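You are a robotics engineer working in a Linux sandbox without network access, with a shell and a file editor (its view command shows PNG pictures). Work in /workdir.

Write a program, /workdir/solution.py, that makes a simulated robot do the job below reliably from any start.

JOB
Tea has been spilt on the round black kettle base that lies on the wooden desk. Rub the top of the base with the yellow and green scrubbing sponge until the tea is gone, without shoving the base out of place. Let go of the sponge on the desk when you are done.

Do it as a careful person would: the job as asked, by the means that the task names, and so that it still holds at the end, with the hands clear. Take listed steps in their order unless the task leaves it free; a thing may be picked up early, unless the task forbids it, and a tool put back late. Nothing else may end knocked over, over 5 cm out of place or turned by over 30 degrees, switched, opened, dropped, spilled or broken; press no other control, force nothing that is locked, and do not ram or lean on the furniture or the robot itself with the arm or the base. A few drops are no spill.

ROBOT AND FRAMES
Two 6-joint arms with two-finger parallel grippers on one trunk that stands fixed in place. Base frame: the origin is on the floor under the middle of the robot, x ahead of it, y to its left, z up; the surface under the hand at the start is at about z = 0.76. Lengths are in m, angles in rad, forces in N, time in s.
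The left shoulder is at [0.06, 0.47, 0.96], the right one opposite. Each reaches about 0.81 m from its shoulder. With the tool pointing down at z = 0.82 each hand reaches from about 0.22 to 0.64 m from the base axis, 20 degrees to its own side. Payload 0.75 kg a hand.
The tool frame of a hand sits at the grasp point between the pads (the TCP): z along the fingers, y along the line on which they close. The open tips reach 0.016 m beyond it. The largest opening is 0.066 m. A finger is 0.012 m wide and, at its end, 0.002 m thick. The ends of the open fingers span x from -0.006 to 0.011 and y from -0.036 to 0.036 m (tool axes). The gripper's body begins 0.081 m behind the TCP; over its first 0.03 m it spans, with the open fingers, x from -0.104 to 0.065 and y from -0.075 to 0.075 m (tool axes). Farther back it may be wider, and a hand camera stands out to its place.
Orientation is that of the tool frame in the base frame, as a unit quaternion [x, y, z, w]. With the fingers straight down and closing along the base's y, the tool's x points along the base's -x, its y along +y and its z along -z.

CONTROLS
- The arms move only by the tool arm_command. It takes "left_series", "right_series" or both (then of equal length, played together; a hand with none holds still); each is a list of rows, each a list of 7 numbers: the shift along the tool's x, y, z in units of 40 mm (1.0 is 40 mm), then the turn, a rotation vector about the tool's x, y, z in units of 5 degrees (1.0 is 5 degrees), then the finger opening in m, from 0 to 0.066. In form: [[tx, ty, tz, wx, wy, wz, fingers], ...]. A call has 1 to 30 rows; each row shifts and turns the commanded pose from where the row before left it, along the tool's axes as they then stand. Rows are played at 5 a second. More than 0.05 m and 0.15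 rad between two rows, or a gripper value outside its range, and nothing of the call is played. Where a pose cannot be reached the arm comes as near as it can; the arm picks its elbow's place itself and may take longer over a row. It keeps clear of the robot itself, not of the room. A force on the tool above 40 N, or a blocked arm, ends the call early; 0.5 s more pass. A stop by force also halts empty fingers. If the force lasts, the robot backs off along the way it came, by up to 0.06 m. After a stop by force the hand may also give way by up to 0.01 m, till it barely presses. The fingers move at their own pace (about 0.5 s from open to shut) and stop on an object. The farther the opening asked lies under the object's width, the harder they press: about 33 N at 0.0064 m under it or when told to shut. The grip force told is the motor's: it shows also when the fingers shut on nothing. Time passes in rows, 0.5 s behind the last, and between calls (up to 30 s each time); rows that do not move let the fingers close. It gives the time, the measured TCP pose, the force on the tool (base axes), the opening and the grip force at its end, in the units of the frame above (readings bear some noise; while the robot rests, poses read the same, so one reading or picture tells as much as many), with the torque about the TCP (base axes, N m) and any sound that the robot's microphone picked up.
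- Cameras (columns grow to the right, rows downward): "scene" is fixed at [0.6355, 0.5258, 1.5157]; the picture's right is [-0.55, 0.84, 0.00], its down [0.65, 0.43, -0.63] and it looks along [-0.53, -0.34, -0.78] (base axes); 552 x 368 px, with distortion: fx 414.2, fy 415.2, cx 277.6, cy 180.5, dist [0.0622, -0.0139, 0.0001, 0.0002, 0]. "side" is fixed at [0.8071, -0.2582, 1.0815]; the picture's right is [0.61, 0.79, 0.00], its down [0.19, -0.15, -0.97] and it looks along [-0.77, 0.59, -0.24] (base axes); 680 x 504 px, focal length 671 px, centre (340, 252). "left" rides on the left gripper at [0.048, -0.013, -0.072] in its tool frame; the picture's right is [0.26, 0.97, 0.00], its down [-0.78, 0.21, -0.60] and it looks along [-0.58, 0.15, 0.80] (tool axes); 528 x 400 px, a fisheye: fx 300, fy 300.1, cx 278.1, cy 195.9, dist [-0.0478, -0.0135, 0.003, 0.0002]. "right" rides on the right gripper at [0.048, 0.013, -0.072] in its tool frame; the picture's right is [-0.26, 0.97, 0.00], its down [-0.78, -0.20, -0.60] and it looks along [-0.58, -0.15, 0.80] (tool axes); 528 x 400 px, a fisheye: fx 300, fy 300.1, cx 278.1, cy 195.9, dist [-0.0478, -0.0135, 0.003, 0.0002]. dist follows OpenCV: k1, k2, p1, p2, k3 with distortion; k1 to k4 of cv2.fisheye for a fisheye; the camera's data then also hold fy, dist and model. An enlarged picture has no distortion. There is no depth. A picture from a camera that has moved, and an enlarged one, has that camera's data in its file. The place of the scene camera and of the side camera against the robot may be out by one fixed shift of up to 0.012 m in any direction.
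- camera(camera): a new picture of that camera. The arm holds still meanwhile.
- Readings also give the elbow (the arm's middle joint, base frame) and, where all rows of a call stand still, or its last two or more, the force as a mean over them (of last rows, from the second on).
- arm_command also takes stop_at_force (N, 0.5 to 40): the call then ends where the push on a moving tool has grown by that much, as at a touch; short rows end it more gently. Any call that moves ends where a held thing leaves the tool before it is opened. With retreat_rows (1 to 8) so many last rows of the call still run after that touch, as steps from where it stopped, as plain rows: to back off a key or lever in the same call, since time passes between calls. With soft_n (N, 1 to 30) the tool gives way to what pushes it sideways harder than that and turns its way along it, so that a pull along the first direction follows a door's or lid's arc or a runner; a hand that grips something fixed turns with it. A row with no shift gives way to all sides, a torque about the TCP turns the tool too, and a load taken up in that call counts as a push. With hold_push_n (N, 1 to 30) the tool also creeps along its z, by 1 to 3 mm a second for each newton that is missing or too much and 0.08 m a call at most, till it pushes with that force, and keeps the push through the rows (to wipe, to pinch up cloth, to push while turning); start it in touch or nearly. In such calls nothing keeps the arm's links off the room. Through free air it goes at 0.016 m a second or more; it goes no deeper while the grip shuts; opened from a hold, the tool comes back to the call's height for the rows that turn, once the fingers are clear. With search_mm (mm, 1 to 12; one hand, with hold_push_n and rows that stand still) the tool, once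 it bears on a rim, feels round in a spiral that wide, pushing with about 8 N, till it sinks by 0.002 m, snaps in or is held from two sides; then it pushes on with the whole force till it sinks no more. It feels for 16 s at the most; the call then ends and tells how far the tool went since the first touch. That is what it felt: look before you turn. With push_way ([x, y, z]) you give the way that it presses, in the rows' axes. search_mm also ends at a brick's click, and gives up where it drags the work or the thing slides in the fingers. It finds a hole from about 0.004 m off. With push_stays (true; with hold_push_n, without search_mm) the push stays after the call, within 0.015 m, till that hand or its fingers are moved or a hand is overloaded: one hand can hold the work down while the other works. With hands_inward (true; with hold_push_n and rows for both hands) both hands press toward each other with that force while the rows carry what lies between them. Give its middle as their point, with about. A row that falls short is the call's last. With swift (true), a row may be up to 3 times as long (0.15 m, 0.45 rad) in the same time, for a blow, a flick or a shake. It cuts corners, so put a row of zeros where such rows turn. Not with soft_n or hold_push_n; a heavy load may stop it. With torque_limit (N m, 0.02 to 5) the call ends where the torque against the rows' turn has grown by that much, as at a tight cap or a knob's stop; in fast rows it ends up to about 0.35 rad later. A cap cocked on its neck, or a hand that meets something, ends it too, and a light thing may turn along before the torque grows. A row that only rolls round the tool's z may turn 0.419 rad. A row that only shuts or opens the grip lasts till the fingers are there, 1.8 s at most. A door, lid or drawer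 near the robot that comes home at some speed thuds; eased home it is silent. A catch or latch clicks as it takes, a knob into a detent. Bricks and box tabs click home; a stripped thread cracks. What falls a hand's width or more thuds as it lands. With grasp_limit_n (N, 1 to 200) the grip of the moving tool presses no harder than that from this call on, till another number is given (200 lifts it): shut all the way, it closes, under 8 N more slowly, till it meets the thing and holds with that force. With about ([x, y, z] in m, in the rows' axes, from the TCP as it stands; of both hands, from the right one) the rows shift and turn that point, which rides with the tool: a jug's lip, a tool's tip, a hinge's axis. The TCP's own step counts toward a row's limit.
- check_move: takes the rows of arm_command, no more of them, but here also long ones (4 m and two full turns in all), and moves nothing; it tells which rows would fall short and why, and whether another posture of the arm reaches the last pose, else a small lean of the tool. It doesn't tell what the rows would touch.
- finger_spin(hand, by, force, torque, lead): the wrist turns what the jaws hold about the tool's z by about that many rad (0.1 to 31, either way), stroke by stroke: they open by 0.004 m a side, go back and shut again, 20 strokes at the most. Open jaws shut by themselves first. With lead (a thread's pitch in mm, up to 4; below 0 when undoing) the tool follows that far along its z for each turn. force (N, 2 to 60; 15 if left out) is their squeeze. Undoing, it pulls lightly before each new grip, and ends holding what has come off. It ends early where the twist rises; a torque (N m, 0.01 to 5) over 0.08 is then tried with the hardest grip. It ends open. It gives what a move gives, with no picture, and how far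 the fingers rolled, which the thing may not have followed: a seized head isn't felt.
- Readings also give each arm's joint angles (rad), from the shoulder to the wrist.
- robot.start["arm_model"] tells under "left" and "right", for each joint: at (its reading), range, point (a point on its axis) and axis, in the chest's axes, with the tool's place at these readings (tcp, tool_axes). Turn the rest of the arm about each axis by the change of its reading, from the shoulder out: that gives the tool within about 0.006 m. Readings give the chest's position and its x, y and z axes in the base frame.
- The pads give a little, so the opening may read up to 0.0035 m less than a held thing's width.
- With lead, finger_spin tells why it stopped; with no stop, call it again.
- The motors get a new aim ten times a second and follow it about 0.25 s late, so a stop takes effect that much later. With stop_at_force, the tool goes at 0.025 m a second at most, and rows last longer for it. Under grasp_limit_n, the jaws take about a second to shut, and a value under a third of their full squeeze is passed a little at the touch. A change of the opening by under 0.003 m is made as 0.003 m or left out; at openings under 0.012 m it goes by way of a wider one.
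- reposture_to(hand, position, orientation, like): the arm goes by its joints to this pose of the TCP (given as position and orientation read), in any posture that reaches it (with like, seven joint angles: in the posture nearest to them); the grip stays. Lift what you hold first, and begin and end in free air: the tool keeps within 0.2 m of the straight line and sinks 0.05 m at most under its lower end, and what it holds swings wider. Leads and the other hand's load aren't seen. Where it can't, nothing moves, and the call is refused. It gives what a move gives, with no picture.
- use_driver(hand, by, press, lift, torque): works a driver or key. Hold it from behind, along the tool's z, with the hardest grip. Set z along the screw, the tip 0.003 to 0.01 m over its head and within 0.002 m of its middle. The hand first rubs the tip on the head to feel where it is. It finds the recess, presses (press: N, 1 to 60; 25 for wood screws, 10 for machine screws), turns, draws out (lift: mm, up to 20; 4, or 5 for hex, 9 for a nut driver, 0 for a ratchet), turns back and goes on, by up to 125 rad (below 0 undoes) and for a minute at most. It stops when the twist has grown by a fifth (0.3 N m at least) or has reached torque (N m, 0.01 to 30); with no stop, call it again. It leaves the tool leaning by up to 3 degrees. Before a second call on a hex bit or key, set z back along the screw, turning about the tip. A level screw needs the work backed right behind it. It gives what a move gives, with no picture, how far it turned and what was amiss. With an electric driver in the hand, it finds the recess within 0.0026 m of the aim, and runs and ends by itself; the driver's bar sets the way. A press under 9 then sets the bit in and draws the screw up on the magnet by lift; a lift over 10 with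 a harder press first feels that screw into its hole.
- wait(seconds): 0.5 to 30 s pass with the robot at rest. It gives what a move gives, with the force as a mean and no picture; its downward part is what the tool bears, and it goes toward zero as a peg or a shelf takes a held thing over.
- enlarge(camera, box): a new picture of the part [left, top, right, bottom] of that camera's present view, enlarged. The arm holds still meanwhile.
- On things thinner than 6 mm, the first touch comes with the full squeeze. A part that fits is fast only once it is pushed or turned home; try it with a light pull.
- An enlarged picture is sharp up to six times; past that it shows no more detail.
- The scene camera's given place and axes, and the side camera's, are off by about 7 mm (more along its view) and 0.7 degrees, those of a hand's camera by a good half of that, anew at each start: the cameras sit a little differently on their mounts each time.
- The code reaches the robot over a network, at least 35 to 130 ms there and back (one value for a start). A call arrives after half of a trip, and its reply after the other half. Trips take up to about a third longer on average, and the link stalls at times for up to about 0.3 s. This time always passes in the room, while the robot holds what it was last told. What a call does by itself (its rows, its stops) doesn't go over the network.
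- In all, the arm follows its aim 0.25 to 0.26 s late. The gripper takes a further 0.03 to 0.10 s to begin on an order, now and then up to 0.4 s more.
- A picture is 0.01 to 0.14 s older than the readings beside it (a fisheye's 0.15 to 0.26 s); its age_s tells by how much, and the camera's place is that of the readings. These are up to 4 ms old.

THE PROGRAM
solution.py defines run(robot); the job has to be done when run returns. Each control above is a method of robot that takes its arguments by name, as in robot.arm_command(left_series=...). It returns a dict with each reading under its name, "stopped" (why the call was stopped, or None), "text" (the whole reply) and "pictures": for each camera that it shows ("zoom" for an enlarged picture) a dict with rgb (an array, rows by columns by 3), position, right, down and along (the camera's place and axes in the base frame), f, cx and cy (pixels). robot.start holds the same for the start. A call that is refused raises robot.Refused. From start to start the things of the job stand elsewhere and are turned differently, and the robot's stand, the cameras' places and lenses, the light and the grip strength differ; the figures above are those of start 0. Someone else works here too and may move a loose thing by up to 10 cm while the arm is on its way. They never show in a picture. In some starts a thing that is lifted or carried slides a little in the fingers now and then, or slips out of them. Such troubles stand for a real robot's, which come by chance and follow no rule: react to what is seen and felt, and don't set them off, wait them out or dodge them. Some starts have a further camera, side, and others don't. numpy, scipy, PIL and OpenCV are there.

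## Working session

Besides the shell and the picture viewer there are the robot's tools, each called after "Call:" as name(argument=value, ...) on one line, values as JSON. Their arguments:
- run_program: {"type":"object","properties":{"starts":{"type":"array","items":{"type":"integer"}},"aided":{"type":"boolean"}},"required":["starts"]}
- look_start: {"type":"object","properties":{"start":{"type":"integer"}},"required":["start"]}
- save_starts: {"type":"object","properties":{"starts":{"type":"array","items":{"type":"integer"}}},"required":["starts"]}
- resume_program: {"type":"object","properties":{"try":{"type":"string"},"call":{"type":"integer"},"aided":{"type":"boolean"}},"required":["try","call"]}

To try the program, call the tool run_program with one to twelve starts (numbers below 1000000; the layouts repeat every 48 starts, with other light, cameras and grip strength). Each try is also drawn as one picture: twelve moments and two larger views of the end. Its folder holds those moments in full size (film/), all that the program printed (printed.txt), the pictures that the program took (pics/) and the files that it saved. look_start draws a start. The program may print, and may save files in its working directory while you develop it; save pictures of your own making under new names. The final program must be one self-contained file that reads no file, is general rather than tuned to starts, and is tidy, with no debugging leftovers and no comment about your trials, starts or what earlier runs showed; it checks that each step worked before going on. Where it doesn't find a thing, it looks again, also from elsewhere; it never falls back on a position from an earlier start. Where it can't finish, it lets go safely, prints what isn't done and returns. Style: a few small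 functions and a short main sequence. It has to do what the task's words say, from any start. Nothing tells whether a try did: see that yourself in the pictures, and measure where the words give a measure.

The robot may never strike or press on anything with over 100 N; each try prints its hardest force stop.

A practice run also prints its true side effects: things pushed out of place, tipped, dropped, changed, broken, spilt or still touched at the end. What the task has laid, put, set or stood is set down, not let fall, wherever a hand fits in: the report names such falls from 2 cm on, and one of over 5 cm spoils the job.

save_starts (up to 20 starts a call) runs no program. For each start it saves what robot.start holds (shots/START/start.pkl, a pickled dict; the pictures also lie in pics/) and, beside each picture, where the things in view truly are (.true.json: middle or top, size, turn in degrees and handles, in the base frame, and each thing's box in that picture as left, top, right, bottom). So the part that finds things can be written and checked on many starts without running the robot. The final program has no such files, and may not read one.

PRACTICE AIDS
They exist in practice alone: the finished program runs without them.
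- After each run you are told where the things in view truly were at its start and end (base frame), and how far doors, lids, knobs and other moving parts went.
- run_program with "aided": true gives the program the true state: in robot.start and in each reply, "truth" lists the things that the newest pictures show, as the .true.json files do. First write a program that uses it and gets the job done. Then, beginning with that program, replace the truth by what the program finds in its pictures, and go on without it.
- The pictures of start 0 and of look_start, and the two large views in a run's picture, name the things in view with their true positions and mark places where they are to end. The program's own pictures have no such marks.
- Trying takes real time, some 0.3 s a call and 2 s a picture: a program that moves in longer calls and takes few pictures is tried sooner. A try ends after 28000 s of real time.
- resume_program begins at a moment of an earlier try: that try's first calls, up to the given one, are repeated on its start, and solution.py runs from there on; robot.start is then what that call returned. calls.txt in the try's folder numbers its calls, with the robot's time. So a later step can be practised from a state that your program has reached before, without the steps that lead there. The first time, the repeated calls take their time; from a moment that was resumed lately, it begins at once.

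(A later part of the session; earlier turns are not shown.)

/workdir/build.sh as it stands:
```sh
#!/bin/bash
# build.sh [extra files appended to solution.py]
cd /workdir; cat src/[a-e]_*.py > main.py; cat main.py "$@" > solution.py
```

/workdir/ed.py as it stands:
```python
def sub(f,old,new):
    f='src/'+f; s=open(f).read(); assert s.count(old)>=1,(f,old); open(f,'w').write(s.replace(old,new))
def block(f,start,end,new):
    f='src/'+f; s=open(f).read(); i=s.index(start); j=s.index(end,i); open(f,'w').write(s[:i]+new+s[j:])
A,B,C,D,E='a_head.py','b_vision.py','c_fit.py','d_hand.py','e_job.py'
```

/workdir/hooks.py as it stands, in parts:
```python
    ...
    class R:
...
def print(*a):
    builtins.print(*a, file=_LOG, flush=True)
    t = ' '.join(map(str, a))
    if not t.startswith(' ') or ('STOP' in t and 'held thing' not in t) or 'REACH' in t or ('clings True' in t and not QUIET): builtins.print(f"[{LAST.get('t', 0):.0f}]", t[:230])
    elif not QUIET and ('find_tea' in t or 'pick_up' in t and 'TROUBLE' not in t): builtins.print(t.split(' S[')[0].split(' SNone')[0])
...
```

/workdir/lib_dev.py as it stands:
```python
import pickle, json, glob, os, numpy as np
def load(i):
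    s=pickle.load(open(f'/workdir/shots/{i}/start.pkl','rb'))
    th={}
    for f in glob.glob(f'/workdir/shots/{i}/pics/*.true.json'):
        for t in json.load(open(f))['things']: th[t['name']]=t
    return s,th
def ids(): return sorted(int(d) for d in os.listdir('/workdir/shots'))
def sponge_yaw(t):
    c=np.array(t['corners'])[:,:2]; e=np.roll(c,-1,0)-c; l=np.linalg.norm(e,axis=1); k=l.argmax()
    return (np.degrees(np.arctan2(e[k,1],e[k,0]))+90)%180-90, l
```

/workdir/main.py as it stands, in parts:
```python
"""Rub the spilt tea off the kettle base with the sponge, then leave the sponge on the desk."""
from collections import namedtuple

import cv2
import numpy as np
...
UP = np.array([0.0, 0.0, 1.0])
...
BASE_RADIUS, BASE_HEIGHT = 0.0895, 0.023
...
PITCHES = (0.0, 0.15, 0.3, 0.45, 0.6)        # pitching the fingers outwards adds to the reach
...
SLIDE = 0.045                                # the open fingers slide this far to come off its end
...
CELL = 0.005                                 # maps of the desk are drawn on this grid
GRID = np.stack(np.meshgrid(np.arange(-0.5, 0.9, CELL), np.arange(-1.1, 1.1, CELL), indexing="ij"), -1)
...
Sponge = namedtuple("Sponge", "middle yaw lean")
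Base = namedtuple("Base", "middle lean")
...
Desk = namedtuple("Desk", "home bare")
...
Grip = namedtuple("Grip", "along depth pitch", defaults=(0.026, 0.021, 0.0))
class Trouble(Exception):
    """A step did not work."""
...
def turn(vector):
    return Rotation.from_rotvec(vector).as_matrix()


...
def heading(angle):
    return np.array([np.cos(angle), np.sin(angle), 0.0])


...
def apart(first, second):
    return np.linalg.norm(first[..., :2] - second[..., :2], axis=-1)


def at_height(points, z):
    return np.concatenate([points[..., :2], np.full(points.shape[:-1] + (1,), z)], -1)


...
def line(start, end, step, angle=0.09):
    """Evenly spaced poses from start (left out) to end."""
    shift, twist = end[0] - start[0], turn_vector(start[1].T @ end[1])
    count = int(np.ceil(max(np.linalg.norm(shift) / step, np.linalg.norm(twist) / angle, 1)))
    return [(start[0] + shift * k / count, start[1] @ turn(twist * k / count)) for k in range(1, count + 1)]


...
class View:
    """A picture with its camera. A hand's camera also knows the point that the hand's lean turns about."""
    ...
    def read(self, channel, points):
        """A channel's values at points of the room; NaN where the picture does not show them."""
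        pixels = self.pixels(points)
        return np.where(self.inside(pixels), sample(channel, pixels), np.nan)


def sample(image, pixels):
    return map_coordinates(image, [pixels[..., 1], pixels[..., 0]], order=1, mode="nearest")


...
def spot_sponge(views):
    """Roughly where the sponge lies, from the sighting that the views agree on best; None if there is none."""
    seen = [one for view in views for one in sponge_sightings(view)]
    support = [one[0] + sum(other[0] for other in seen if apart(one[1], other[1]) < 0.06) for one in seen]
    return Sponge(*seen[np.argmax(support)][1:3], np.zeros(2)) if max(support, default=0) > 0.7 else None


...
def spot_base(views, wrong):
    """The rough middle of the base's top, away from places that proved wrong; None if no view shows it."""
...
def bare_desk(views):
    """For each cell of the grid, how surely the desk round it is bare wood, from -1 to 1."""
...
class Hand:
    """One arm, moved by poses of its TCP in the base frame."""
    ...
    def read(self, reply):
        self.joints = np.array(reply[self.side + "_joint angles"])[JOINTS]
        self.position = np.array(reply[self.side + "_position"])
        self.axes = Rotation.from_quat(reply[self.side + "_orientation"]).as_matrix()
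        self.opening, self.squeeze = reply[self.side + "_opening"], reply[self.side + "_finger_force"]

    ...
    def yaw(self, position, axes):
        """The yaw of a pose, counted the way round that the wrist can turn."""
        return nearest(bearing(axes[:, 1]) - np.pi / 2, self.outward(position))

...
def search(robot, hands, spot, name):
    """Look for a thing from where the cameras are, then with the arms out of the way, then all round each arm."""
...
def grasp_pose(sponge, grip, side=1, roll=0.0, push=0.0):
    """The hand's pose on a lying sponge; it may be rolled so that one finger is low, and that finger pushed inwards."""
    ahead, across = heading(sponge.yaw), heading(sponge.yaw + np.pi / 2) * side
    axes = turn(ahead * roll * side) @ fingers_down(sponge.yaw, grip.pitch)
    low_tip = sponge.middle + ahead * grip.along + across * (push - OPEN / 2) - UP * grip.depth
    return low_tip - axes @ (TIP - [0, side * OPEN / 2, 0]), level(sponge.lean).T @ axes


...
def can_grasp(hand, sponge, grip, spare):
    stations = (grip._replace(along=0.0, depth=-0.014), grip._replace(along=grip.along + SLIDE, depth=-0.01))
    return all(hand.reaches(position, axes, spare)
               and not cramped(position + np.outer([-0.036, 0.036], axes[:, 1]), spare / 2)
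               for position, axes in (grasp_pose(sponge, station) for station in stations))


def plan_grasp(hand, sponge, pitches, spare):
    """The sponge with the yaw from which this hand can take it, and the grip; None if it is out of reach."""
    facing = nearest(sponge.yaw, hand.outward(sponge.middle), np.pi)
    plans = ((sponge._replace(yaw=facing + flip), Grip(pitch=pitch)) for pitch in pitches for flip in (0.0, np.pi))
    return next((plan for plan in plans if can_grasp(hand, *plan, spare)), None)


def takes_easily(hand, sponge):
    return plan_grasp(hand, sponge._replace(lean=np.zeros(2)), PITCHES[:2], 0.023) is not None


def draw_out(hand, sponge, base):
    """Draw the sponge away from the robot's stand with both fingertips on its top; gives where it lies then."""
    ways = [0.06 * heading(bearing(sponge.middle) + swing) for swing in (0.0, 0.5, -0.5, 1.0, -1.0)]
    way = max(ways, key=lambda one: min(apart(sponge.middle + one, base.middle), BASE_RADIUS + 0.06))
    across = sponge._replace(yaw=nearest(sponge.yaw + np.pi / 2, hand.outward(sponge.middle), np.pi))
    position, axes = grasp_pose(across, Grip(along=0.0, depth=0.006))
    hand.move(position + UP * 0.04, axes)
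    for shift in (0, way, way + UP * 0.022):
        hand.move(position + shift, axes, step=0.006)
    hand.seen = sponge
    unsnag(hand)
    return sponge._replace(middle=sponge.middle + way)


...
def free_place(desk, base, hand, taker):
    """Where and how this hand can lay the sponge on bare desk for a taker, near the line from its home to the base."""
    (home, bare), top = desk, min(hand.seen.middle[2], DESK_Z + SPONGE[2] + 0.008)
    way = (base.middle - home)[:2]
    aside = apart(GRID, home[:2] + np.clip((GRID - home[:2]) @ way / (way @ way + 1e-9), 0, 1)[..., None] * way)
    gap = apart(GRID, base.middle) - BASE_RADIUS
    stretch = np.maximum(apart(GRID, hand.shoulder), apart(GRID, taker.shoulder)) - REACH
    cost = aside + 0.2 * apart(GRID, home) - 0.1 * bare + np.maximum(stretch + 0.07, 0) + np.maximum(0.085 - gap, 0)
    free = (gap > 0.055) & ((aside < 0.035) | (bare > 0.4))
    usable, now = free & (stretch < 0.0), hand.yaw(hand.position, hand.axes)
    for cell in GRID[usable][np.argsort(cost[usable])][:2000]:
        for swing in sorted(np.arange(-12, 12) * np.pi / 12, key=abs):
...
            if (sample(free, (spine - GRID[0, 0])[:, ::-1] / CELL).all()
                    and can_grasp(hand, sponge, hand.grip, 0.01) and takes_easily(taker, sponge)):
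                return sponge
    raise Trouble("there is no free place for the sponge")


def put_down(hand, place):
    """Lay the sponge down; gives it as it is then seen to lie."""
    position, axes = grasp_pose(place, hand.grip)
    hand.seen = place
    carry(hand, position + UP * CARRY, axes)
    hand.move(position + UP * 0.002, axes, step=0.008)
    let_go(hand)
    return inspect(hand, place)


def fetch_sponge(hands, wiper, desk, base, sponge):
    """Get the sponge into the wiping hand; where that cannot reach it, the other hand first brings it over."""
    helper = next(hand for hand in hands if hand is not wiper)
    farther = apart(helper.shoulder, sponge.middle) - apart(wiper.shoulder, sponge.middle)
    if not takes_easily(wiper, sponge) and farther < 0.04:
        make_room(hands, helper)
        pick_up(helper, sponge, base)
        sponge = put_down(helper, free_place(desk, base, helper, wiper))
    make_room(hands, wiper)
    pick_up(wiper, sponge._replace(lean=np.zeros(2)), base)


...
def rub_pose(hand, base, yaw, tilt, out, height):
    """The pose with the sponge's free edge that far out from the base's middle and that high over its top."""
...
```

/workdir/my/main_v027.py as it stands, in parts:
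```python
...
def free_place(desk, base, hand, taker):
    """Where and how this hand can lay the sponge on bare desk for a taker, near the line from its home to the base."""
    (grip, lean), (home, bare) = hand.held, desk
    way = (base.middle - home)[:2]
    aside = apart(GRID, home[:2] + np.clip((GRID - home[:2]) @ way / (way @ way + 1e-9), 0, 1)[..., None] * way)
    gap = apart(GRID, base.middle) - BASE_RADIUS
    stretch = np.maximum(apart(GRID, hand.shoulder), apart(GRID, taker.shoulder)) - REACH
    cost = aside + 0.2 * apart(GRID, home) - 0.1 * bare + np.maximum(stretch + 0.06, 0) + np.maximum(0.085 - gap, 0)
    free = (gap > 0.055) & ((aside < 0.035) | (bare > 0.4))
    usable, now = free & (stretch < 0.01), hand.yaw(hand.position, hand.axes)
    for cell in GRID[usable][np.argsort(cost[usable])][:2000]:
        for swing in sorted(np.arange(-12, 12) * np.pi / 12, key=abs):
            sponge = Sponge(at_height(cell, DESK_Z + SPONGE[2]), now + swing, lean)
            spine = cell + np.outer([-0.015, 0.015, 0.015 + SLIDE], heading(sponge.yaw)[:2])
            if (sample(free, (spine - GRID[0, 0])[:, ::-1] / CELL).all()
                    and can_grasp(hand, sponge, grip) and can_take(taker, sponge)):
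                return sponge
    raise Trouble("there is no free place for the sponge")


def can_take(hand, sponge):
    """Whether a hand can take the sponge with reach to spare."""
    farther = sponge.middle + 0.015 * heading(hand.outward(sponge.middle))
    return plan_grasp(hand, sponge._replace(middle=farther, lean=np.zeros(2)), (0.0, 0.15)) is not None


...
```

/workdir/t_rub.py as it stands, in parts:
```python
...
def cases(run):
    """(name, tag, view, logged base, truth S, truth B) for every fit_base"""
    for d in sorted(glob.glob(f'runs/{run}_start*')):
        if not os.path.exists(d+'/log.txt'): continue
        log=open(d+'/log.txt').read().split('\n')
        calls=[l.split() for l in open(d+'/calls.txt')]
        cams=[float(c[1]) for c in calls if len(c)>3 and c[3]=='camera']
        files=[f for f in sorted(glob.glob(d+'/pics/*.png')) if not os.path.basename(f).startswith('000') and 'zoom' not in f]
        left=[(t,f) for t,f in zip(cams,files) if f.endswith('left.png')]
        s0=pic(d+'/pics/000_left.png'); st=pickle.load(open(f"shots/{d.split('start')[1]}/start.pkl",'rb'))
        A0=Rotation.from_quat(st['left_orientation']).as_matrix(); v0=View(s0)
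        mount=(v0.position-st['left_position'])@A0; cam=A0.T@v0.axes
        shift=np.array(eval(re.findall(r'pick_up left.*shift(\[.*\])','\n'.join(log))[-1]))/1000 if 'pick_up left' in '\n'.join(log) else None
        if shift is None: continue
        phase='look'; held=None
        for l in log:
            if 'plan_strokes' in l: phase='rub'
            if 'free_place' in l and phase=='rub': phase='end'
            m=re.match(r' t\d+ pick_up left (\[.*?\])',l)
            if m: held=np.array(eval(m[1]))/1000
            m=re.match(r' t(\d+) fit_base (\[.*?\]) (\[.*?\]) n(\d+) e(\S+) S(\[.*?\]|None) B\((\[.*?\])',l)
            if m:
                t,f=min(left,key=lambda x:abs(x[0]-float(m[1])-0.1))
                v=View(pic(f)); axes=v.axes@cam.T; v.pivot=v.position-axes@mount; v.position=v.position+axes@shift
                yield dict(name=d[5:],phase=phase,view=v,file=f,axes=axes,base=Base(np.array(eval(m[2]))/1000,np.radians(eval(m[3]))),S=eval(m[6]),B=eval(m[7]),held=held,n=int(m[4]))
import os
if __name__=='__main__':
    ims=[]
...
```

View /workdir/my/a.png

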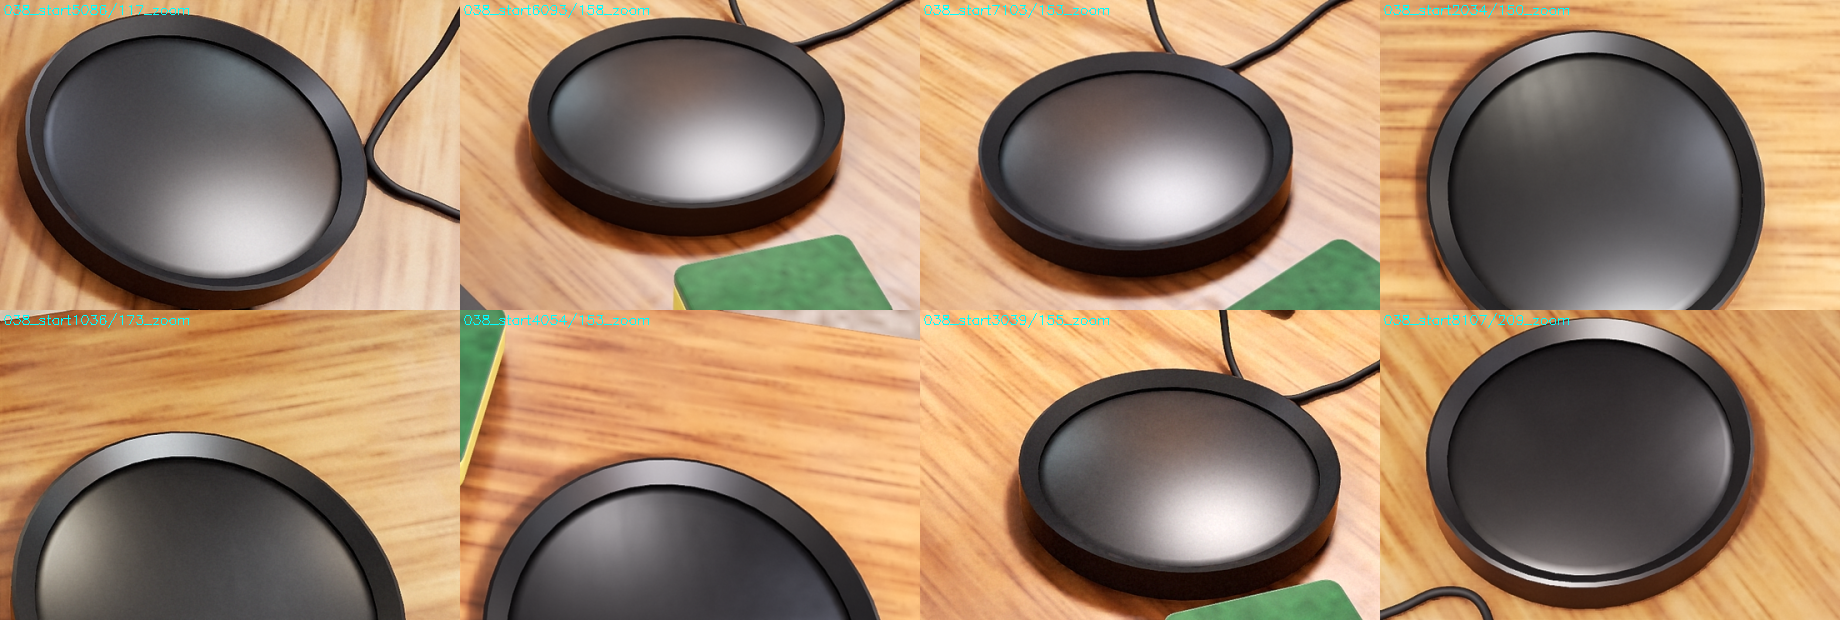

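```bash
cd /workdir && cat t_free.py | head -40; ls shots | tr '\n' ' '; ls shots/43 shots/43/pics; python3 - <<'EOF'
import json,glob
for s in range(48):
    T={}
    for f in glob.glob(f'/workdir/shots/{s}/pics/*.true.json'):
        d=json.load(open(f)); d=d if isinstance(d,list) else d.get('things',d)
        for t in d: T[t['name']]=t
    sp=T.get('sponge'); b=T.get('kettle base')
    import numpy as np
    c=np.array(sp['corners']) if sp else None
    print(s, sp and sp['centre'][:2], None if c is None else int(np.degrees(np.arctan2(*(c[0]-c[1])[1::-1]))), b and b['centre'][:2], end=' | ')
EOF
```

```text
from main import *
from lib_dev import *
import sys, time
class Fake:
    def __init__(s, st): s.start = st
    def camera(s, camera): return s.start
ims=[]; show=[0,1,2,4,11,8,26,12,16,22,24,27,30,33,37,39,41,43,46,47,5002,5004,1000,1001]
for i in ids():
    s,t=load(i); r=Fake(s); L,R=Hand(r,'left'),Hand(r,'right'); V=[View(p) for p in s['pictures'].values()]
    sp=spot_sponge(V); b=Base(spot_base(V,[]),np.zeros(2))
    if 'sponge' in t: sp=sp._replace(middle=at_height(np.array(t['sponge']['centre']),0.79), yaw=np.radians(sponge_yaw(t['sponge'])[0]))
    if 'kettle base' in t: b=b._replace(middle=at_height(np.array(t['kettle base']['centre']),0.783))
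    plan=plan_grasp(L,sp,(0,0.15)); out=f"{i} B{(b.middle[:2]*1000).round()} S{(sp.middle[:2]*1000).round()}"; places=[]; t0=time.time()
    try:
        if not plan:
            p=plan_grasp(R,sp,PITCHES); R.held=p[1],np.zeros(2); R.position,R.axes=grasp_pose(*p)
            q=free_place(V,R,b,sp.middle,L); places.append(q); plan=plan_grasp(L,q,PITCHES)
            out+=f" R p{p[1].pitch} ->{(q.middle[:2]*1000).round()} {np.degrees(q.yaw):.0f}"
        out+=f" L p{plan[1].pitch} {np.degrees(plan[0].yaw):.0f}"
        L.held=plan[1],np.zeros(2); L.position,L.axes=rub_pose(L,b,0.2,0.27,0,0.02)
        q=free_place(V,L,b,sp.middle,L); places.append(q); out+=f" ->{(q.middle[:2]*1000).round()} {np.degrees(q.yaw):.0f}"
    except Exception as e: out+=' '+repr(e)
    if 'rror' in out or 'Trouble' in out: print(out, f"{time.time()-t0:.1f}")
    if i in show:
        im=np.dstack([np.clip(128+bare_desk(V)*100,0,255)]*3).astype(np.uint8); k=3
        im=cv2.resize(im,None,fx=k,fy=k)
        px=lambda p:(int((p[1]+1.1)/CELL*k),int((p[0]+0.5)/CELL*k))
        for one,c in zip([sp]+places[::-1],[(0,160,0),(255,0,0),(0,140,255)]):
            cs=[px(one.middle+turn(UP*one.yaw)@[a*.048,bb*.033,0]) for a,bb in((1,1),(1,-1),(-1,-1),(-1,1))]; cv2.polylines(im,[np.array(cs)],True,c)
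        cv2.circle(im,px(b.middle),18*k,(0,0,255))
        if i!=46: e=b.middle[0]-0.2; cv2.line(im,px((e,-1)),px((e,1)),(0,255,255))
        y0,x0=(int(px(b.middle)[1]-150),int(px(b.middle)[0]-220)) if i!=46 else (px(b.middle)[1]-150,px(b.middle)[0]-150)
        im=im[y0:y0+230,x0:x0+320].copy(); cv2.putText(im,str(i),(3,14),0,0.5,(255,255,0)); ims.append(cv2.resize(im,(320,230)))
cv2.imwrite('my/a.png',np.vstack([np.hstack(ims[i:i+6]) for i in range(0,24,6)]))
0 1 10 1000 1001 11 12 13 14 144 15 16 17 18 19 2 20 21 22 23 24 25 26 27 28 29 3 30 31 32 33 34 35 36 37 38 39 4 40 41 42 43 44 45 46 47 48 49 5 5002 5003 5004 6 7 8 9 96 97 shots/43:
pics
start.pkl

shots/43/pics:
000_left.json
000_left.png
000_left.true.json
000_right.json
000_right.png
000_right.true.json
000_scene.json
000_scene.png
000_scene.true.json
000_side.json
000_side.png
000_side.true.json
0 [0.297, 0.082] -47 [0.39, 0.52] | 1 [0.381, -0.045] -12 [0.39, 0.17] | 2 [0.288, -0.133] -12 [0.39, 0.17] | 3 [0.29, 0.03] -90 [0.44, 0.12] | 4 [0.414, -0.027] -7 [0.44, 0.17] | 5 [0.284, -0.046] -83 [0.39, 0.12] | 6 [0.383, -0.066] -83 [0.39, 0.17] | 7 [0.28, -0.049] -10 [0.39, 0.17] | 8 [0.285, -0.2] -90 [0.44, 0.17] | 9 [0.431, -0.13] -42 [0.44, 0.17] | 10 [0.311, -0.174] -4 [0.44, 0.17] | 11 [0.373, -0.135] -43 [0.39, 0.07] | 12 [0.352, -0.158] -71 [0.49, 0.12] | 13 [0.399, -0.05] -15 [0.39, 0.12] | 14 [0.366, -0.042] -23 [0.39, 0.12] | 15 [0.358, -0.091] -64 [0.39, 0.12] | 16 [0.334, -0.165] -12 [0.44, 0.07] | 17 [0.306, -0.206] -72 [0.39, 0.12] | 18 [0.358, -0.047] -74 [0.39, 0.17] | 19 [0.334, -0.169] -6 [0.44, 0.17] | 20 [0.348, -0.136] -83 [0.39, 0.17] | 21 [0.346, 0.009] -81 [0.39, 0.17] | 22 [0.387, -0.119] -89 [0.54, 0.17] | 23 [0.285, -0.189] -75 [0.39, 0.07] | 24 [0.426, -0.098] -47 [0.44, 0.17] | 25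 [0.372, -0.175] -2 [0.39, 0.07] | 26 [0.333, -0.085] -2 [0.39, 0.07] | 27 [0.453, -0.053] -50 [0.44, 0.12] | 28 [0.235, -0.065] -73 [0.39, 0.12] | 29 [0.295, -0.126] -40 [0.44, 0.17] | 30 [0.395, -0.134] -45 [0.54, 0.17] | 31 [0.305, -0.118] -64 [0.44, 0.17] | 32 [0.31, -0.121] -53 [0.39, 0.12] | 33 [0.454, -0.169] -56 [0.44, 0.17] | 34 [0.404, -0.084] -37 [0.39, 0.12] | 35 [0.333, -0.102] -91 [0.44, 0.07] | 36 [0.39, -0.176] -41 [0.44, 0.12] | 37 [0.385, -0.185] -73 [0.44, 0.07] | 38 [0.393, -0.132] -70 [0.39, 0.07] | 39 [0.378, -0.147] -27 [0.49, 0.12] | 40 [0.347, -0.055] -25 [0.39, 0.12] | 41 [0.445, -0.165] -67 [0.49, 0.22] | 42 [0.424, -0.052] -84 [0.39, 0.12] | 43 [0.402, -0.128] -49 [0.54, 0.17] | 44 [0.353, -0.077] -53 [0.39, 0.17] | 45 [0.327, -0.147] -41 [0.39, 0.12] | 46 [0.43, 0.795] 61 None | 47 [0.416, -0.126] -36 [0.49, 0.22] | 
```

```bash
cd /workdir && python3 - <<'EOF'
from ed import *
block(E,'def takes_easily(','def draw_out(','''def can_take(hand, sponge, pitches=PITCHES[:2]):
    """Whether a hand has reach to spare for the sponge, as it needs where another has laid it."""
    return plan_grasp(hand, sponge._replace(lean=np.zeros(2)), pitches, 0.023) is not None


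''')
sub(E,'not takes_easily(wiper','not can_take(wiper')
block(E,'    usable, now = free','def put_down(','''    usable, now = free & (stretch < 0.03), hand.yaw(hand.position, hand.axes)
    cells, swings = GRID[usable][np.argsort(cost[usable])], sorted(np.arange(-12, 12) * np.pi / 12, key=abs)
    for pitches, count in ((PITCHES[:2], 200), (PITCHES[:4], 2000)):
        for cell, swing in product(cells[:count], swings):
            sponge = Sponge(at_height(cell, top), now + swing, hand.seen.lean)
            spine = cell + np.outer([-0.015, 0.025, 0.025 + SLIDE], heading(sponge.yaw)[:2])
            if (sample(free, (spine - GRID[0, 0])[:, ::-1] / CELL).all()
                    and can_grasp(hand, sponge, hand.grip, 0.01) and can_take(taker, sponge, pitches)):
                return sponge
    raise Trouble("there is no free place for the sponge")


''')
sub(A,'from collections import namedtuple\n','from collections import namedtuple\nfrom itertools import product\n')
s=open('x3.py').read().replace('takes_easily','can_take'); open('x3.py','w').write(s)
EOF
./build.sh hooks.py
cat > t_free.py <<'EOF'
from main import *
from lib_dev import *
import sys, time
from multiprocessing import Pool
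class Fake:
    def __init__(s, st): s.start = st
def one(i):
    s,t=load(i); r=Fake(s); L,R=Hand(r,'left'),Hand(r,'right'); V=[View(p) for p in s['pictures'].values()]
    sp=spot_sponge(V); b=Base(spot_base(V,[]),np.zeros(2)); rng=np.random.default_rng(i); outs=[]
    if 'sponge' in t: sp=sp._replace(middle=at_height(np.array(t['sponge']['centre']),0.79), yaw=np.radians(sponge_yaw(t['sponge'])[0]))
    if 'kettle base' in t: b=b._replace(middle=at_height(np.array(t['kettle base']['centre']),0.783))
    desk=Desk(sp.middle,bare_desk(V))
    def margin(q): return int(1000*(min((q.middle+turn(UP*q.yaw)@[a*.048,bb*.033,0])[0] for a in(1,-1) for bb in(1,-1))-(b.middle[0]-0.2)))
    for k in range(4):
        out=''; t0=time.time(); lean=lambda: rng.normal(0,0.04,2)
        try:
            q=sp
            if not can_take(L,sp):
                p=plan_grasp(R,sp._replace(lean=lean()),PITCHES,0.01) or plan_grasp(R,sp._replace(middle=sp.middle+[.06,0,0]),PITCHES,0.01); R.seen,R.grip=p; R.position,R.axes=grasp_pose(*p)
                q=free_place(desk,b,R,L); out+=f"R{p[1].pitch} e{margin(q)} "
            plan=plan_grasp(L,q._replace(lean=lean()),PITCHES,0.01); out+=f"L{plan[1].pitch}"
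            L.seen,L.grip=plan; L.position,L.axes=rub_pose(L,b,0.2,0.27,0,0.02)
            q=free_place(desk,b,L,L); out+=f" e{margin(q)} d{apart(q.middle,b.middle)*1000:.0f}"
        except Exception as e: out+=' '+repr(e)
        outs.append(out+(f" T{time.time()-t0:.0f}" if time.time()-t0>3 else ''))
    return f"{i} h{margin(sp)}: "+' | '.join(outs)
if __name__=='__main__':
    with Pool(4) as p: print('\n'.join(p.map(one,range(48))))
EOF
OMP_NUM_THREADS=1 timeout 550 python3 t_free.py
```

```text
0 h49: L0.0 e66 d383 | L0.0 e66 d383 | L0.0 e66 d383 | L0.0 e66 d383
1 h136: R0.0 e140 L0.0 e132 d170 | R0.0 e140 L0.0 e132 d170 | R0.0 e140 L0.0 e132 d170 | R0.0 e140 L0.0 e132 d170
2 h55: R0.0 e90 L0.0 e93 d158 | R0.0 e90 L0.0 e100 d158 | R0.0 e90 L0.0 e100 d158 | R0.0 e90 L0.0 e100 d158
3 h2: L0.0 e1 d175 | L0.0 e1 d175 | L0.0 e24 d175 | L0.0 e13 d175
4 h122: R0.0 e93 L0.0 e105 d171 | R0.0 e93 L0.0 e105 d171 | R0.0 e93 L0.0 e105 d171 | R0.0 e93 L0.0 e105 d171
5 h55: R0.0 e62 L0.0 e21 d203 | R0.0 e62 L0.0 e21 d203 | R0.0 e62 L0.0 e21 d203 | R0.0 e62 L0.0 e21 d203
6 h141: R0.0 e138 L0.45 e141 d165 | R0.0 e138 L0.0 e137 d165 | R0.0 e138 L0.0 e137 d165 | R0.0 e138 L0.0 e137 d165
7 h36: R0.0 e61 L0.0 e66 d179 | R0.0 e61 L0.0 e66 d179 | R0.0 e61 L0.0 e66 d179 | R0.0 e61 L0.0 e66 d179
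8 h-3: R0.0 e69 L0.0 e72 d175 | R0.0 e69 L0.0 e72 d175 | R0.0 e70 L0.0 e76 d175 | R0.0 e69 L0.0 e72 d175
9 h133: R0.0 e89 L0.0 e105 d171 | R0.0 e89 L0.0 e105 d171 | R0.0 e89 L0.0 e105 d171 | R0.0 e89 L0.0 e105 d171
10 h34: R0.0 e84 L0.0 e77 d177 | R0.0 e84 L0.0 e77 d177 | R0.0 e84 L0.0 e77 d177 | R0.0 e84 L0.0 e77 d177
11 h125: R0.0 e62 L0.45 e53 d160 | R0.0 e62 L0.45 e53 d160 | R0.0 e62 L0.45 e53 d160 | R0.0 e62 L0.45 e53 d160
12 h15: R0.0 e26 L0.0 e29 d162 | R0.0 e6 L0.0 e43 d156 | R0.0 e26 L0.0 e43 d168 | R0.0 e26 L0.0 e43 d168
13 h165: R0.3 e86 L0.0 e78 d168 | R0.3 e86 L0.0 e77 d168 | R0.15 e86 L0.0 e78 d168 | R0.15 e86 L0.0 e78 d168
14 h126: R0.15 e47 L0.3 e55 d173 | R0.15 e47 L0.15 e55 d173 | R0.15 e47 L0.0 e55 d173 | R0.15 e47 L0.15 e55 d173
15 h117: R0.0 e93 L0.0 e93 d158 | R0.0 e93 L0.0 e93 d158 | R0.0 e93 L0.0 e93 d158 | R0.0 e93 L0.0 e93 d158
16 h39: R0.0 e31 L0.0 e7 d174 | R0.0 e31 L0.0 e7 d171 | R0.0 e31 L0.0 e23 d163 | R0.0 e31 L0.0 e7 d171
17 h60: R0.0 e80 L0.0 e73 d175 | R0.0 e80 L0.0 e73 d175 | R0.0 e80 L0.0 e73 d175 | R0.0 e80 L0.0 e73 d175
18 h112: R0.0 e120 L0.0 e121 d157 | R0.0 e119 L0.0 e121 d157 | R0.0 e120 L0.0 e121 d157 | R0.0 e120 L0.0 e121 d157
19 h55: R0.0 e93 L0.0 e87 d174 | R0.0 e93 L0.0 e87 d174 | R0.0 e93 L0.0 e87 d174 | R0.0 e93 L0.0 e90 d174
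20 h119: R0.0 e122 L0.0 e117 d177 | R0.0 e122 L0.0 e118 d177 | R0.0 e122 L0.0 e117 d177 | R0.0 e122 L0.0 e118 d177
21 h116: R0.0 e70 L0.15 e71 d177 | R0.0 e70 L0.15 e71 d177 | R0.0 e70 L0.15 e71 d177 | R0.0 e70 L0.15 e71 d177
22 h-1: R0.0 e29 L0.45 e54 d174 | R0.0 e9 L0.3 e54 d174 | R0.0 e12 L0.45 e54 d174 | R0.0 e11 L0.45 e54 d174
23 h51: R0.0 e17 L0.15 e18 d151 | R0.0 e17 L0.15 e18 d151 | R0.0 e17 L0.15 e18 d151 | R0.0 e17 L0.15 e18 d151
24 h129: R0.0 e95 L0.0 e105 d171 | R0.0 e95 L0.0 e105 d171 | R0.0 e95 L0.0 e105 d171 | R0.0 e95 L0.0 e105 d171
25 h146: R0.0 e16 L0.15 e13 d158 | R0.0 e16 L0.15 e13 d158 | R0.0 e16 L0.15 e13 d158 | R0.0 e16 L0.15 e13 d158
26 h93:  Trouble('there is no free place for the sponge') |  Trouble('there is no free place for the sponge') |  Trouble('there is no free place for the sponge') |  Trouble('there is no free place for the sponge')
27 h154: R0.45 e53 L0.0 e13 d174 | R0.45 e53 L0.0 e13 d174 | R0.45 e53 L0.0 e15 d174 | R0.3 e53 L0.0 e15 d174
28 h0: R0.0 e35 L0.0 e38 d163 | R0.0 e35 L0.0 e28 d174 | R0.0 e35 L0.0 e33 d170 | R0.0 e35 L0.0 e33 d170
29 h-2: R0.0 e58 L0.0 e65 d174 | R0.0 e58 L0.0 e65 d174 | R0.0 e58 L0.0 e65 d174 | R0.0 e58 L0.0 e65 d174
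30 h-2: R0.0 e20 L0.45 e54 d174 | R0.0 e-15 L0.0 e32 d174 | R0.0 e22 L0.45 e54 d174 | R0.0 e17 L0.45 e54 d174
31 h14: R0.0 e67 L0.0 e67 d177 | R0.0 e67 L0.0 e71 d177 | R0.0 e67 L0.0 e71 d177 | R0.0 e67 L0.0 e67 d177
32 h64: R0.0 e72 L0.0 e73 d175 | R0.0 e72 L0.0 e73 d175 | R0.0 e72 L0.0 e73 d175 | R0.0 e72 L0.0 e73 d175
33 h159: R0.0 e91 L0.0 e105 d171 | R0.0 e91 L0.0 e105 d171 | R0.0 e91 L0.0 e105 d171 | R0.0 e91 L0.0 e105 d171
34 h155: R0.0 e97 L0.0 e93 d158 | R0.0 e97 L0.0 e93 d158 | R0.0 e97 L0.0 e93 d158 | R0.0 e97 L0.0 e93 d158
35 h58: R0.0 e-2 L0.15 e23 d164 | R0.0 e-2 L0.15 e13 d164 | R0.0 e-2 L0.15 e13 d164 | R0.0 e-2 L0.15 e23 d161
36 h92: R0.0 e51 L0.0 e48 d173 | R0.0 e51 L0.0 e48 d173 | R0.0 e51 L0.0 e48 d173 | R0.0 e51 L0.0 e47 d173
37 h99: R0.0 e-3 L0.15 e12 d170 | R0.0 e4 L0.3 e2 d175 | R0.0 e4 L0.15 e12 d170 | R0.0 e-3 L0.15 e12 d170
38 h155: R0.0 e17 L0.15 e18 d151 | R0.0 e17 L0.15 e18 d151 | R0.0 e17 L0.0 e13 d155 | R0.0 e17 L0.15 e18 d151
39 h30: R0.0 e29 L0.0 e22 d173 | R0.0 e26 L0.0 e22 d177 | R0.0 e26 L0.0 e22 d173 | R0.0 e29 L0.0 e22 d177
40 h99: R0.0 e46 L0.15 e53 d172 | R0.0 e46 L0.15 e53 d172 | R0.0 e46 L0.15 e53 d172 | R0.0 e46 L0.15 e53 d172
41 h98: R0.0 e43 L0.0 e110 d175 | R0.0 e43 L0.0 e110 d175 | R0.0 e42 L0.0 e110 d175 | R0.0 e43 L0.0 e110 d175
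42 h196: R0.0 e102 L0.0 e103 d150 | R0.0 e102 L0.0 e103 d150 | R0.0 e102 L0.0 e103 d150 | R0.0 e102 L0.0 e103 d150
43 h4: R0.0 e19 L0.0 e32 d174 | R0.0 e19 L0.0 e32 d174 | R0.0 e19 L0.0 e32 d174 | R0.0 e19 L0.0 e32 d174
44 h104: R0.0 e122 L0.0 e121 d172 | R0.0 e122 L0.0 e117 d172 | R0.0 e122 L0.0 e117 d172 | R0.0 e122 L0.0 e117 d172
45 h79: R0.0 e101 L0.0 e113 d153 | R0.0 e101 L0.0 e113 d153 | R0.0 e101 L0.0 e113 d153 | R0.0 e101 L0.0 e28 d152
46 h517: L0.0 e436 d294 | L0.0 e436 d294 | L0.0 e436 d294 | L0.0 e436 d294
47 h70: R0.0 e37 L0.6 e124 d175 | R0.0 e37 L0.0 e110 d175 | R0.0 e37 L0.0 e110 d175 | R0.0 e37 L0.0 e110 d175
```

```bash
cd /workdir && cat t_rub.py | head -12; cat lib_dev.py | head -30; ls runs/038_start8107/pics | grep png | head -22 | tr '\n' ' '; echo; ls runs/037_start38/pics | grep png | head -16 | tr '\n' ' '
```

```text
from main import *
import json,glob,re,sys,pickle
np.set_printoptions(precision=1,suppress=True,linewidth=170)
def pic(f):
    j=json.load(open(f[:-4]+'.json')); j['rgb']=cv2.imread(f)[...,::-1].copy(); return j
def cases(run):
    """(name, tag, view, logged base, truth S, truth B) for every fit_base"""
    for d in sorted(glob.glob(f'runs/{run}_start*')):
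        if not os.path.exists(d+'/log.txt'): continue
        log=open(d+'/log.txt').read().split('\n')
        calls=[l.split() for l in open(d+'/calls.txt')]
        cams=[float(c[1]) for c in calls if len(c)>3 and c[3]=='camera']
import pickle, json, glob, os, numpy as np
def load(i):
    s=pickle.load(open(f'/workdir/shots/{i}/start.pkl','rb'))
    th={}
    for f in glob.glob(f'/workdir/shots/{i}/pics/*.true.json'):
        for t in json.load(open(f))['things']: th[t['name']]=t
    return s,th
def ids(): return sorted(int(d) for d in os.listdir('/workdir/shots'))
def sponge_yaw(t):
    c=np.array(t['corners'])[:,:2]; e=np.roll(c,-1,0)-c; l=np.linalg.norm(e,axis=1); k=l.argmax()
    return (np.degrees(np.arctan2(e[k,1],e[k,0]))+90)%180-90, l
000_left.png 000_right.png 000_scene.png 000_side.png 001_scene.png 002_side.png 004_left.png 006_right.png 011_left.png 014_left.png 018_left.png 019_scene.png 020_side.png 022_left.png 024_right.png 026_scene.png 027_side.png 029_left.png 035_right.png 040_right.png 044_right.png 047_right.png 
000_left.png 000_right.png 000_scene.png 000_side.png 001_scene.png 002_side.png 004_left.png 006_right.png 010_scene.png 011_side.png 013_left.png 019_right.png 024_right.png 027_right.png 031_right.png 034_right.png 
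```

```bash
cd /workdir && cat > t_map.py <<'EOF'
from main import *
import json,glob,re,sys,os
from lib_dev import load
class Fake:
    def __init__(s, st): s.start = st
def pic(f):
    j=json.load(open(f[:-4]+'.json')); j['rgb']=cv2.imread(f)[...,::-1].copy(); return j
def real_map(d):
    F=sorted(glob.glob(d+'/pics/*.png')); F=[f for f in F if int(os.path.basename(f)[:3])<45]
    sc=[k for k,f in enumerate(F) if 'scene' in f][-1]; j=next(k for k in range(sc,len(F)) if 'left' in F[k])
    use=[f for f in F if '/000_' in f]+F[sc:j+1]
    m=re.search(r'S\[(-?\d+), (-?\d+).*B\(\[(-?\d+), (-?\d+)',open(d+'/log.txt').read()); v=np.array(m.groups(),float)/1000
    return [View(pic(f)) for f in use], np.r_[v[:2],.79], np.r_[v[2:],.783]
if __name__=='__main__':
  ims=[]
  for d in sorted(glob.glob('runs/03[278]_start*')):
    try: V,home,b=real_map(d)
    except Exception as e: print(d,e); continue
    bare=bare_desk(V); k=3
    im=cv2.applyColorMap((np.clip(bare,0,1)*255).astype(np.uint8),cv2.COLORMAP_VIRIDIS); im=cv2.resize(im,None,fx=k,fy=k)
    cs,_=cv2.findContours((cv2.resize(bare,None,fx=k,fy=k)>0.8).astype(np.uint8),cv2.RETR_LIST,cv2.CHAIN_APPROX_NONE); cv2.drawContours(im,cs,-1,(0,0,0))
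    px=lambda p:(int((p[1]+1.1)/CELL*k),int((p[0]+0.5)/CELL*k))
    cv2.circle(im,px(b),18*k,(0,0,255)); cv2.circle(im,px(home),6*k,(0,255,0)); e=b[0]-0.2; cv2.line(im,px((e,-1)),px((e,1)),(255,255,255))
    y0,x0=max(px(b)[1]-150,0),px(b)[0]-240
    im=im[y0:y0+240,x0:x0+320].copy(); cv2.putText(im,d[5:],(3,14),0,0.5,(255,255,255)); ims.append(cv2.resize(im,(320,240)))
  while len(ims)%5: ims.append(ims[0]*0)
  cv2.imwrite('my/a.png',np.vstack([np.hstack(ims[i:i+5]) for i in range(0,len(ims),5)]))
EOF
python3 t_map.py
```

```text
(no output)
```

View /workdir/my/a.png

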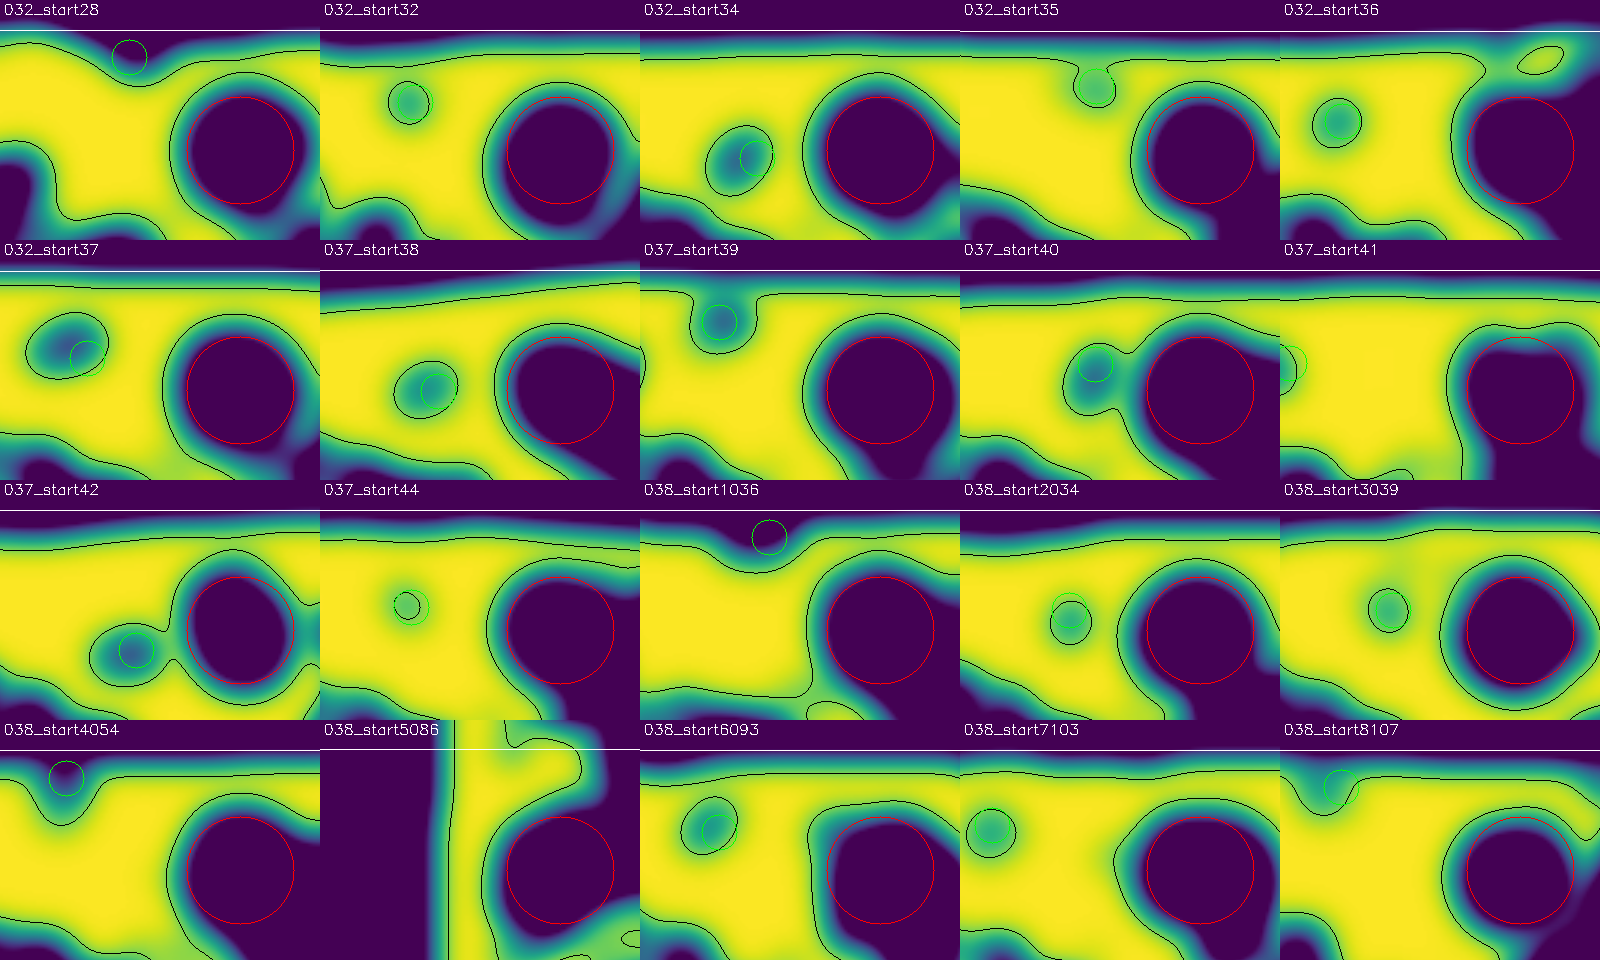

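```bash
cd /workdir && python3 - <<'EOF'
from ed import *
sub(E,'- 0.1 * bare +','- 0.3 * bare +')
sub(E,'(PITCHES[:2], 200)','(PITCHES[:2], 500)')
EOF
./build.sh hooks.py; OMP_NUM_THREADS=1 timeout 550 python3 t_free.py | awk -F'|' '{print $1"|"$2}' | grep -E "e-|e[0-9] |e1[0-9] |Trouble|L0\.[3-6]|T[0-9]"
```

```text
3 h2: L0.0 e8 d181 | L0.0 e18 d181 
6 h141: R0.0 e138 L0.45 e141 d155 | R0.0 e138 L0.0 e141 d155 
12 h15: R0.0 e26 L0.0 e29 d162 | R0.0 e18 L0.15 e34 d161 
16 h39: R0.0 e31 L0.0 e7 d174 | R0.0 e31 L0.0 e7 d171 
22 h-1: R0.0 e-9 L0.0 e32 d174 | R0.0 e9 L0.3 e54 d174 
23 h51: R0.0 e17 L0.15 e18 d151 | R0.0 e17 L0.15 e18 d151 
25 h146: R0.0 e16 L0.15 e11 d161 | R0.0 e16 L0.15 e11 d161 
26 h93:  Trouble('there is no free place for the sponge') |  Trouble('there is no free place for the sponge') 
30 h-2: R0.0 e20 L0.45 e54 d174 | R0.0 e-15 L0.0 e32 d174 
35 h58: R0.0 e16 L0.15 e28 d160 | R0.0 e2 L0.15 e18 d157 
37 h99: R0.0 e20 L0.0 e12 d170 | R0.0 e20 L0.45 e13 d174 
38 h155: R0.0 e17 L0.15 e18 d151 | R0.0 e17 L0.15 e18 d151 
43 h4: R0.0 e19 L0.0 e32 d174 | R0.0 e34 L0.0 e32 d174 
47 h70: R0.0 e37 L0.6 e124 d175 | R0.0 e37 L0.0 e110 d175 
```

```bash
cd /workdir && cat > t26.py <<'EOF'
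from main import *
from lib_dev import *
class Fake:
    def __init__(s, st): s.start = st
ims=[]
for i in (26,11,25,23,16,35,37,38,22,43,30,12):
    s,t=load(i); r=Fake(s); L,R=Hand(r,'left'),Hand(r,'right'); V=[View(p) for p in s['pictures'].values()]
    home=at_height(np.array(t['sponge']['centre']),0.79); b=at_height(np.array(t['kettle base']['centre']),0.783); bare=bare_desk(V)
    R.grip=Grip(); k=6
    im=cv2.applyColorMap((np.clip(bare,0,1)*255).astype(np.uint8),cv2.COLORMAP_BONE); im=cv2.resize(im,None,fx=k,fy=k)
    px=lambda p:(int((p[1]+1.1)/CELL*k),int((p[0]+0.5)/CELL*k))
    for x in np.arange(0.22,0.5,0.01):
        for y in np.arange(-0.14,0.12,0.01):
            c=np.array([x,y,0.79]); n=[0,0]
            if apart(c,b)-BASE_RADIUS<0.055: continue
            for yaw in np.arange(24)*np.pi/12:
                q=Sponge(c,yaw,np.zeros(2)); sp=c+np.outer([-0.015,0.025,0.07],heading(yaw))
                if (apart(sp,b)-BASE_RADIUS).min()>0.055 and can_grasp(R,q,R.grip,0.01):
                    n[0]+=can_take(L,q); n[1]+=can_take(L,q,PITCHES[:4])
            if n[1]: cv2.circle(im,px(c),1+min(n[1],8)//3,(0,200,0) if n[0] else (0,120,255),-1)
    cv2.circle(im,px(b),18*k,(0,0,255)); cv2.circle(im,px(home),6*k,(255,0,0)); e=b[0]-0.2; cv2.line(im,px((e,-1)),px((e,1)),(255,255,0))
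    x0,y0=px((0.16,-0.22)); im=im[y0:y0+420,x0:x0+460].copy(); cv2.putText(im,str(i),(3,18),0,0.7,(0,0,255)); ims.append(im)
cv2.imwrite('my/a.png',np.vstack([np.hstack(ims[i:i+4]) for i in range(0,12,4)]))
EOF
timeout 560 python3 t26.py
```

```text
(no output)
```

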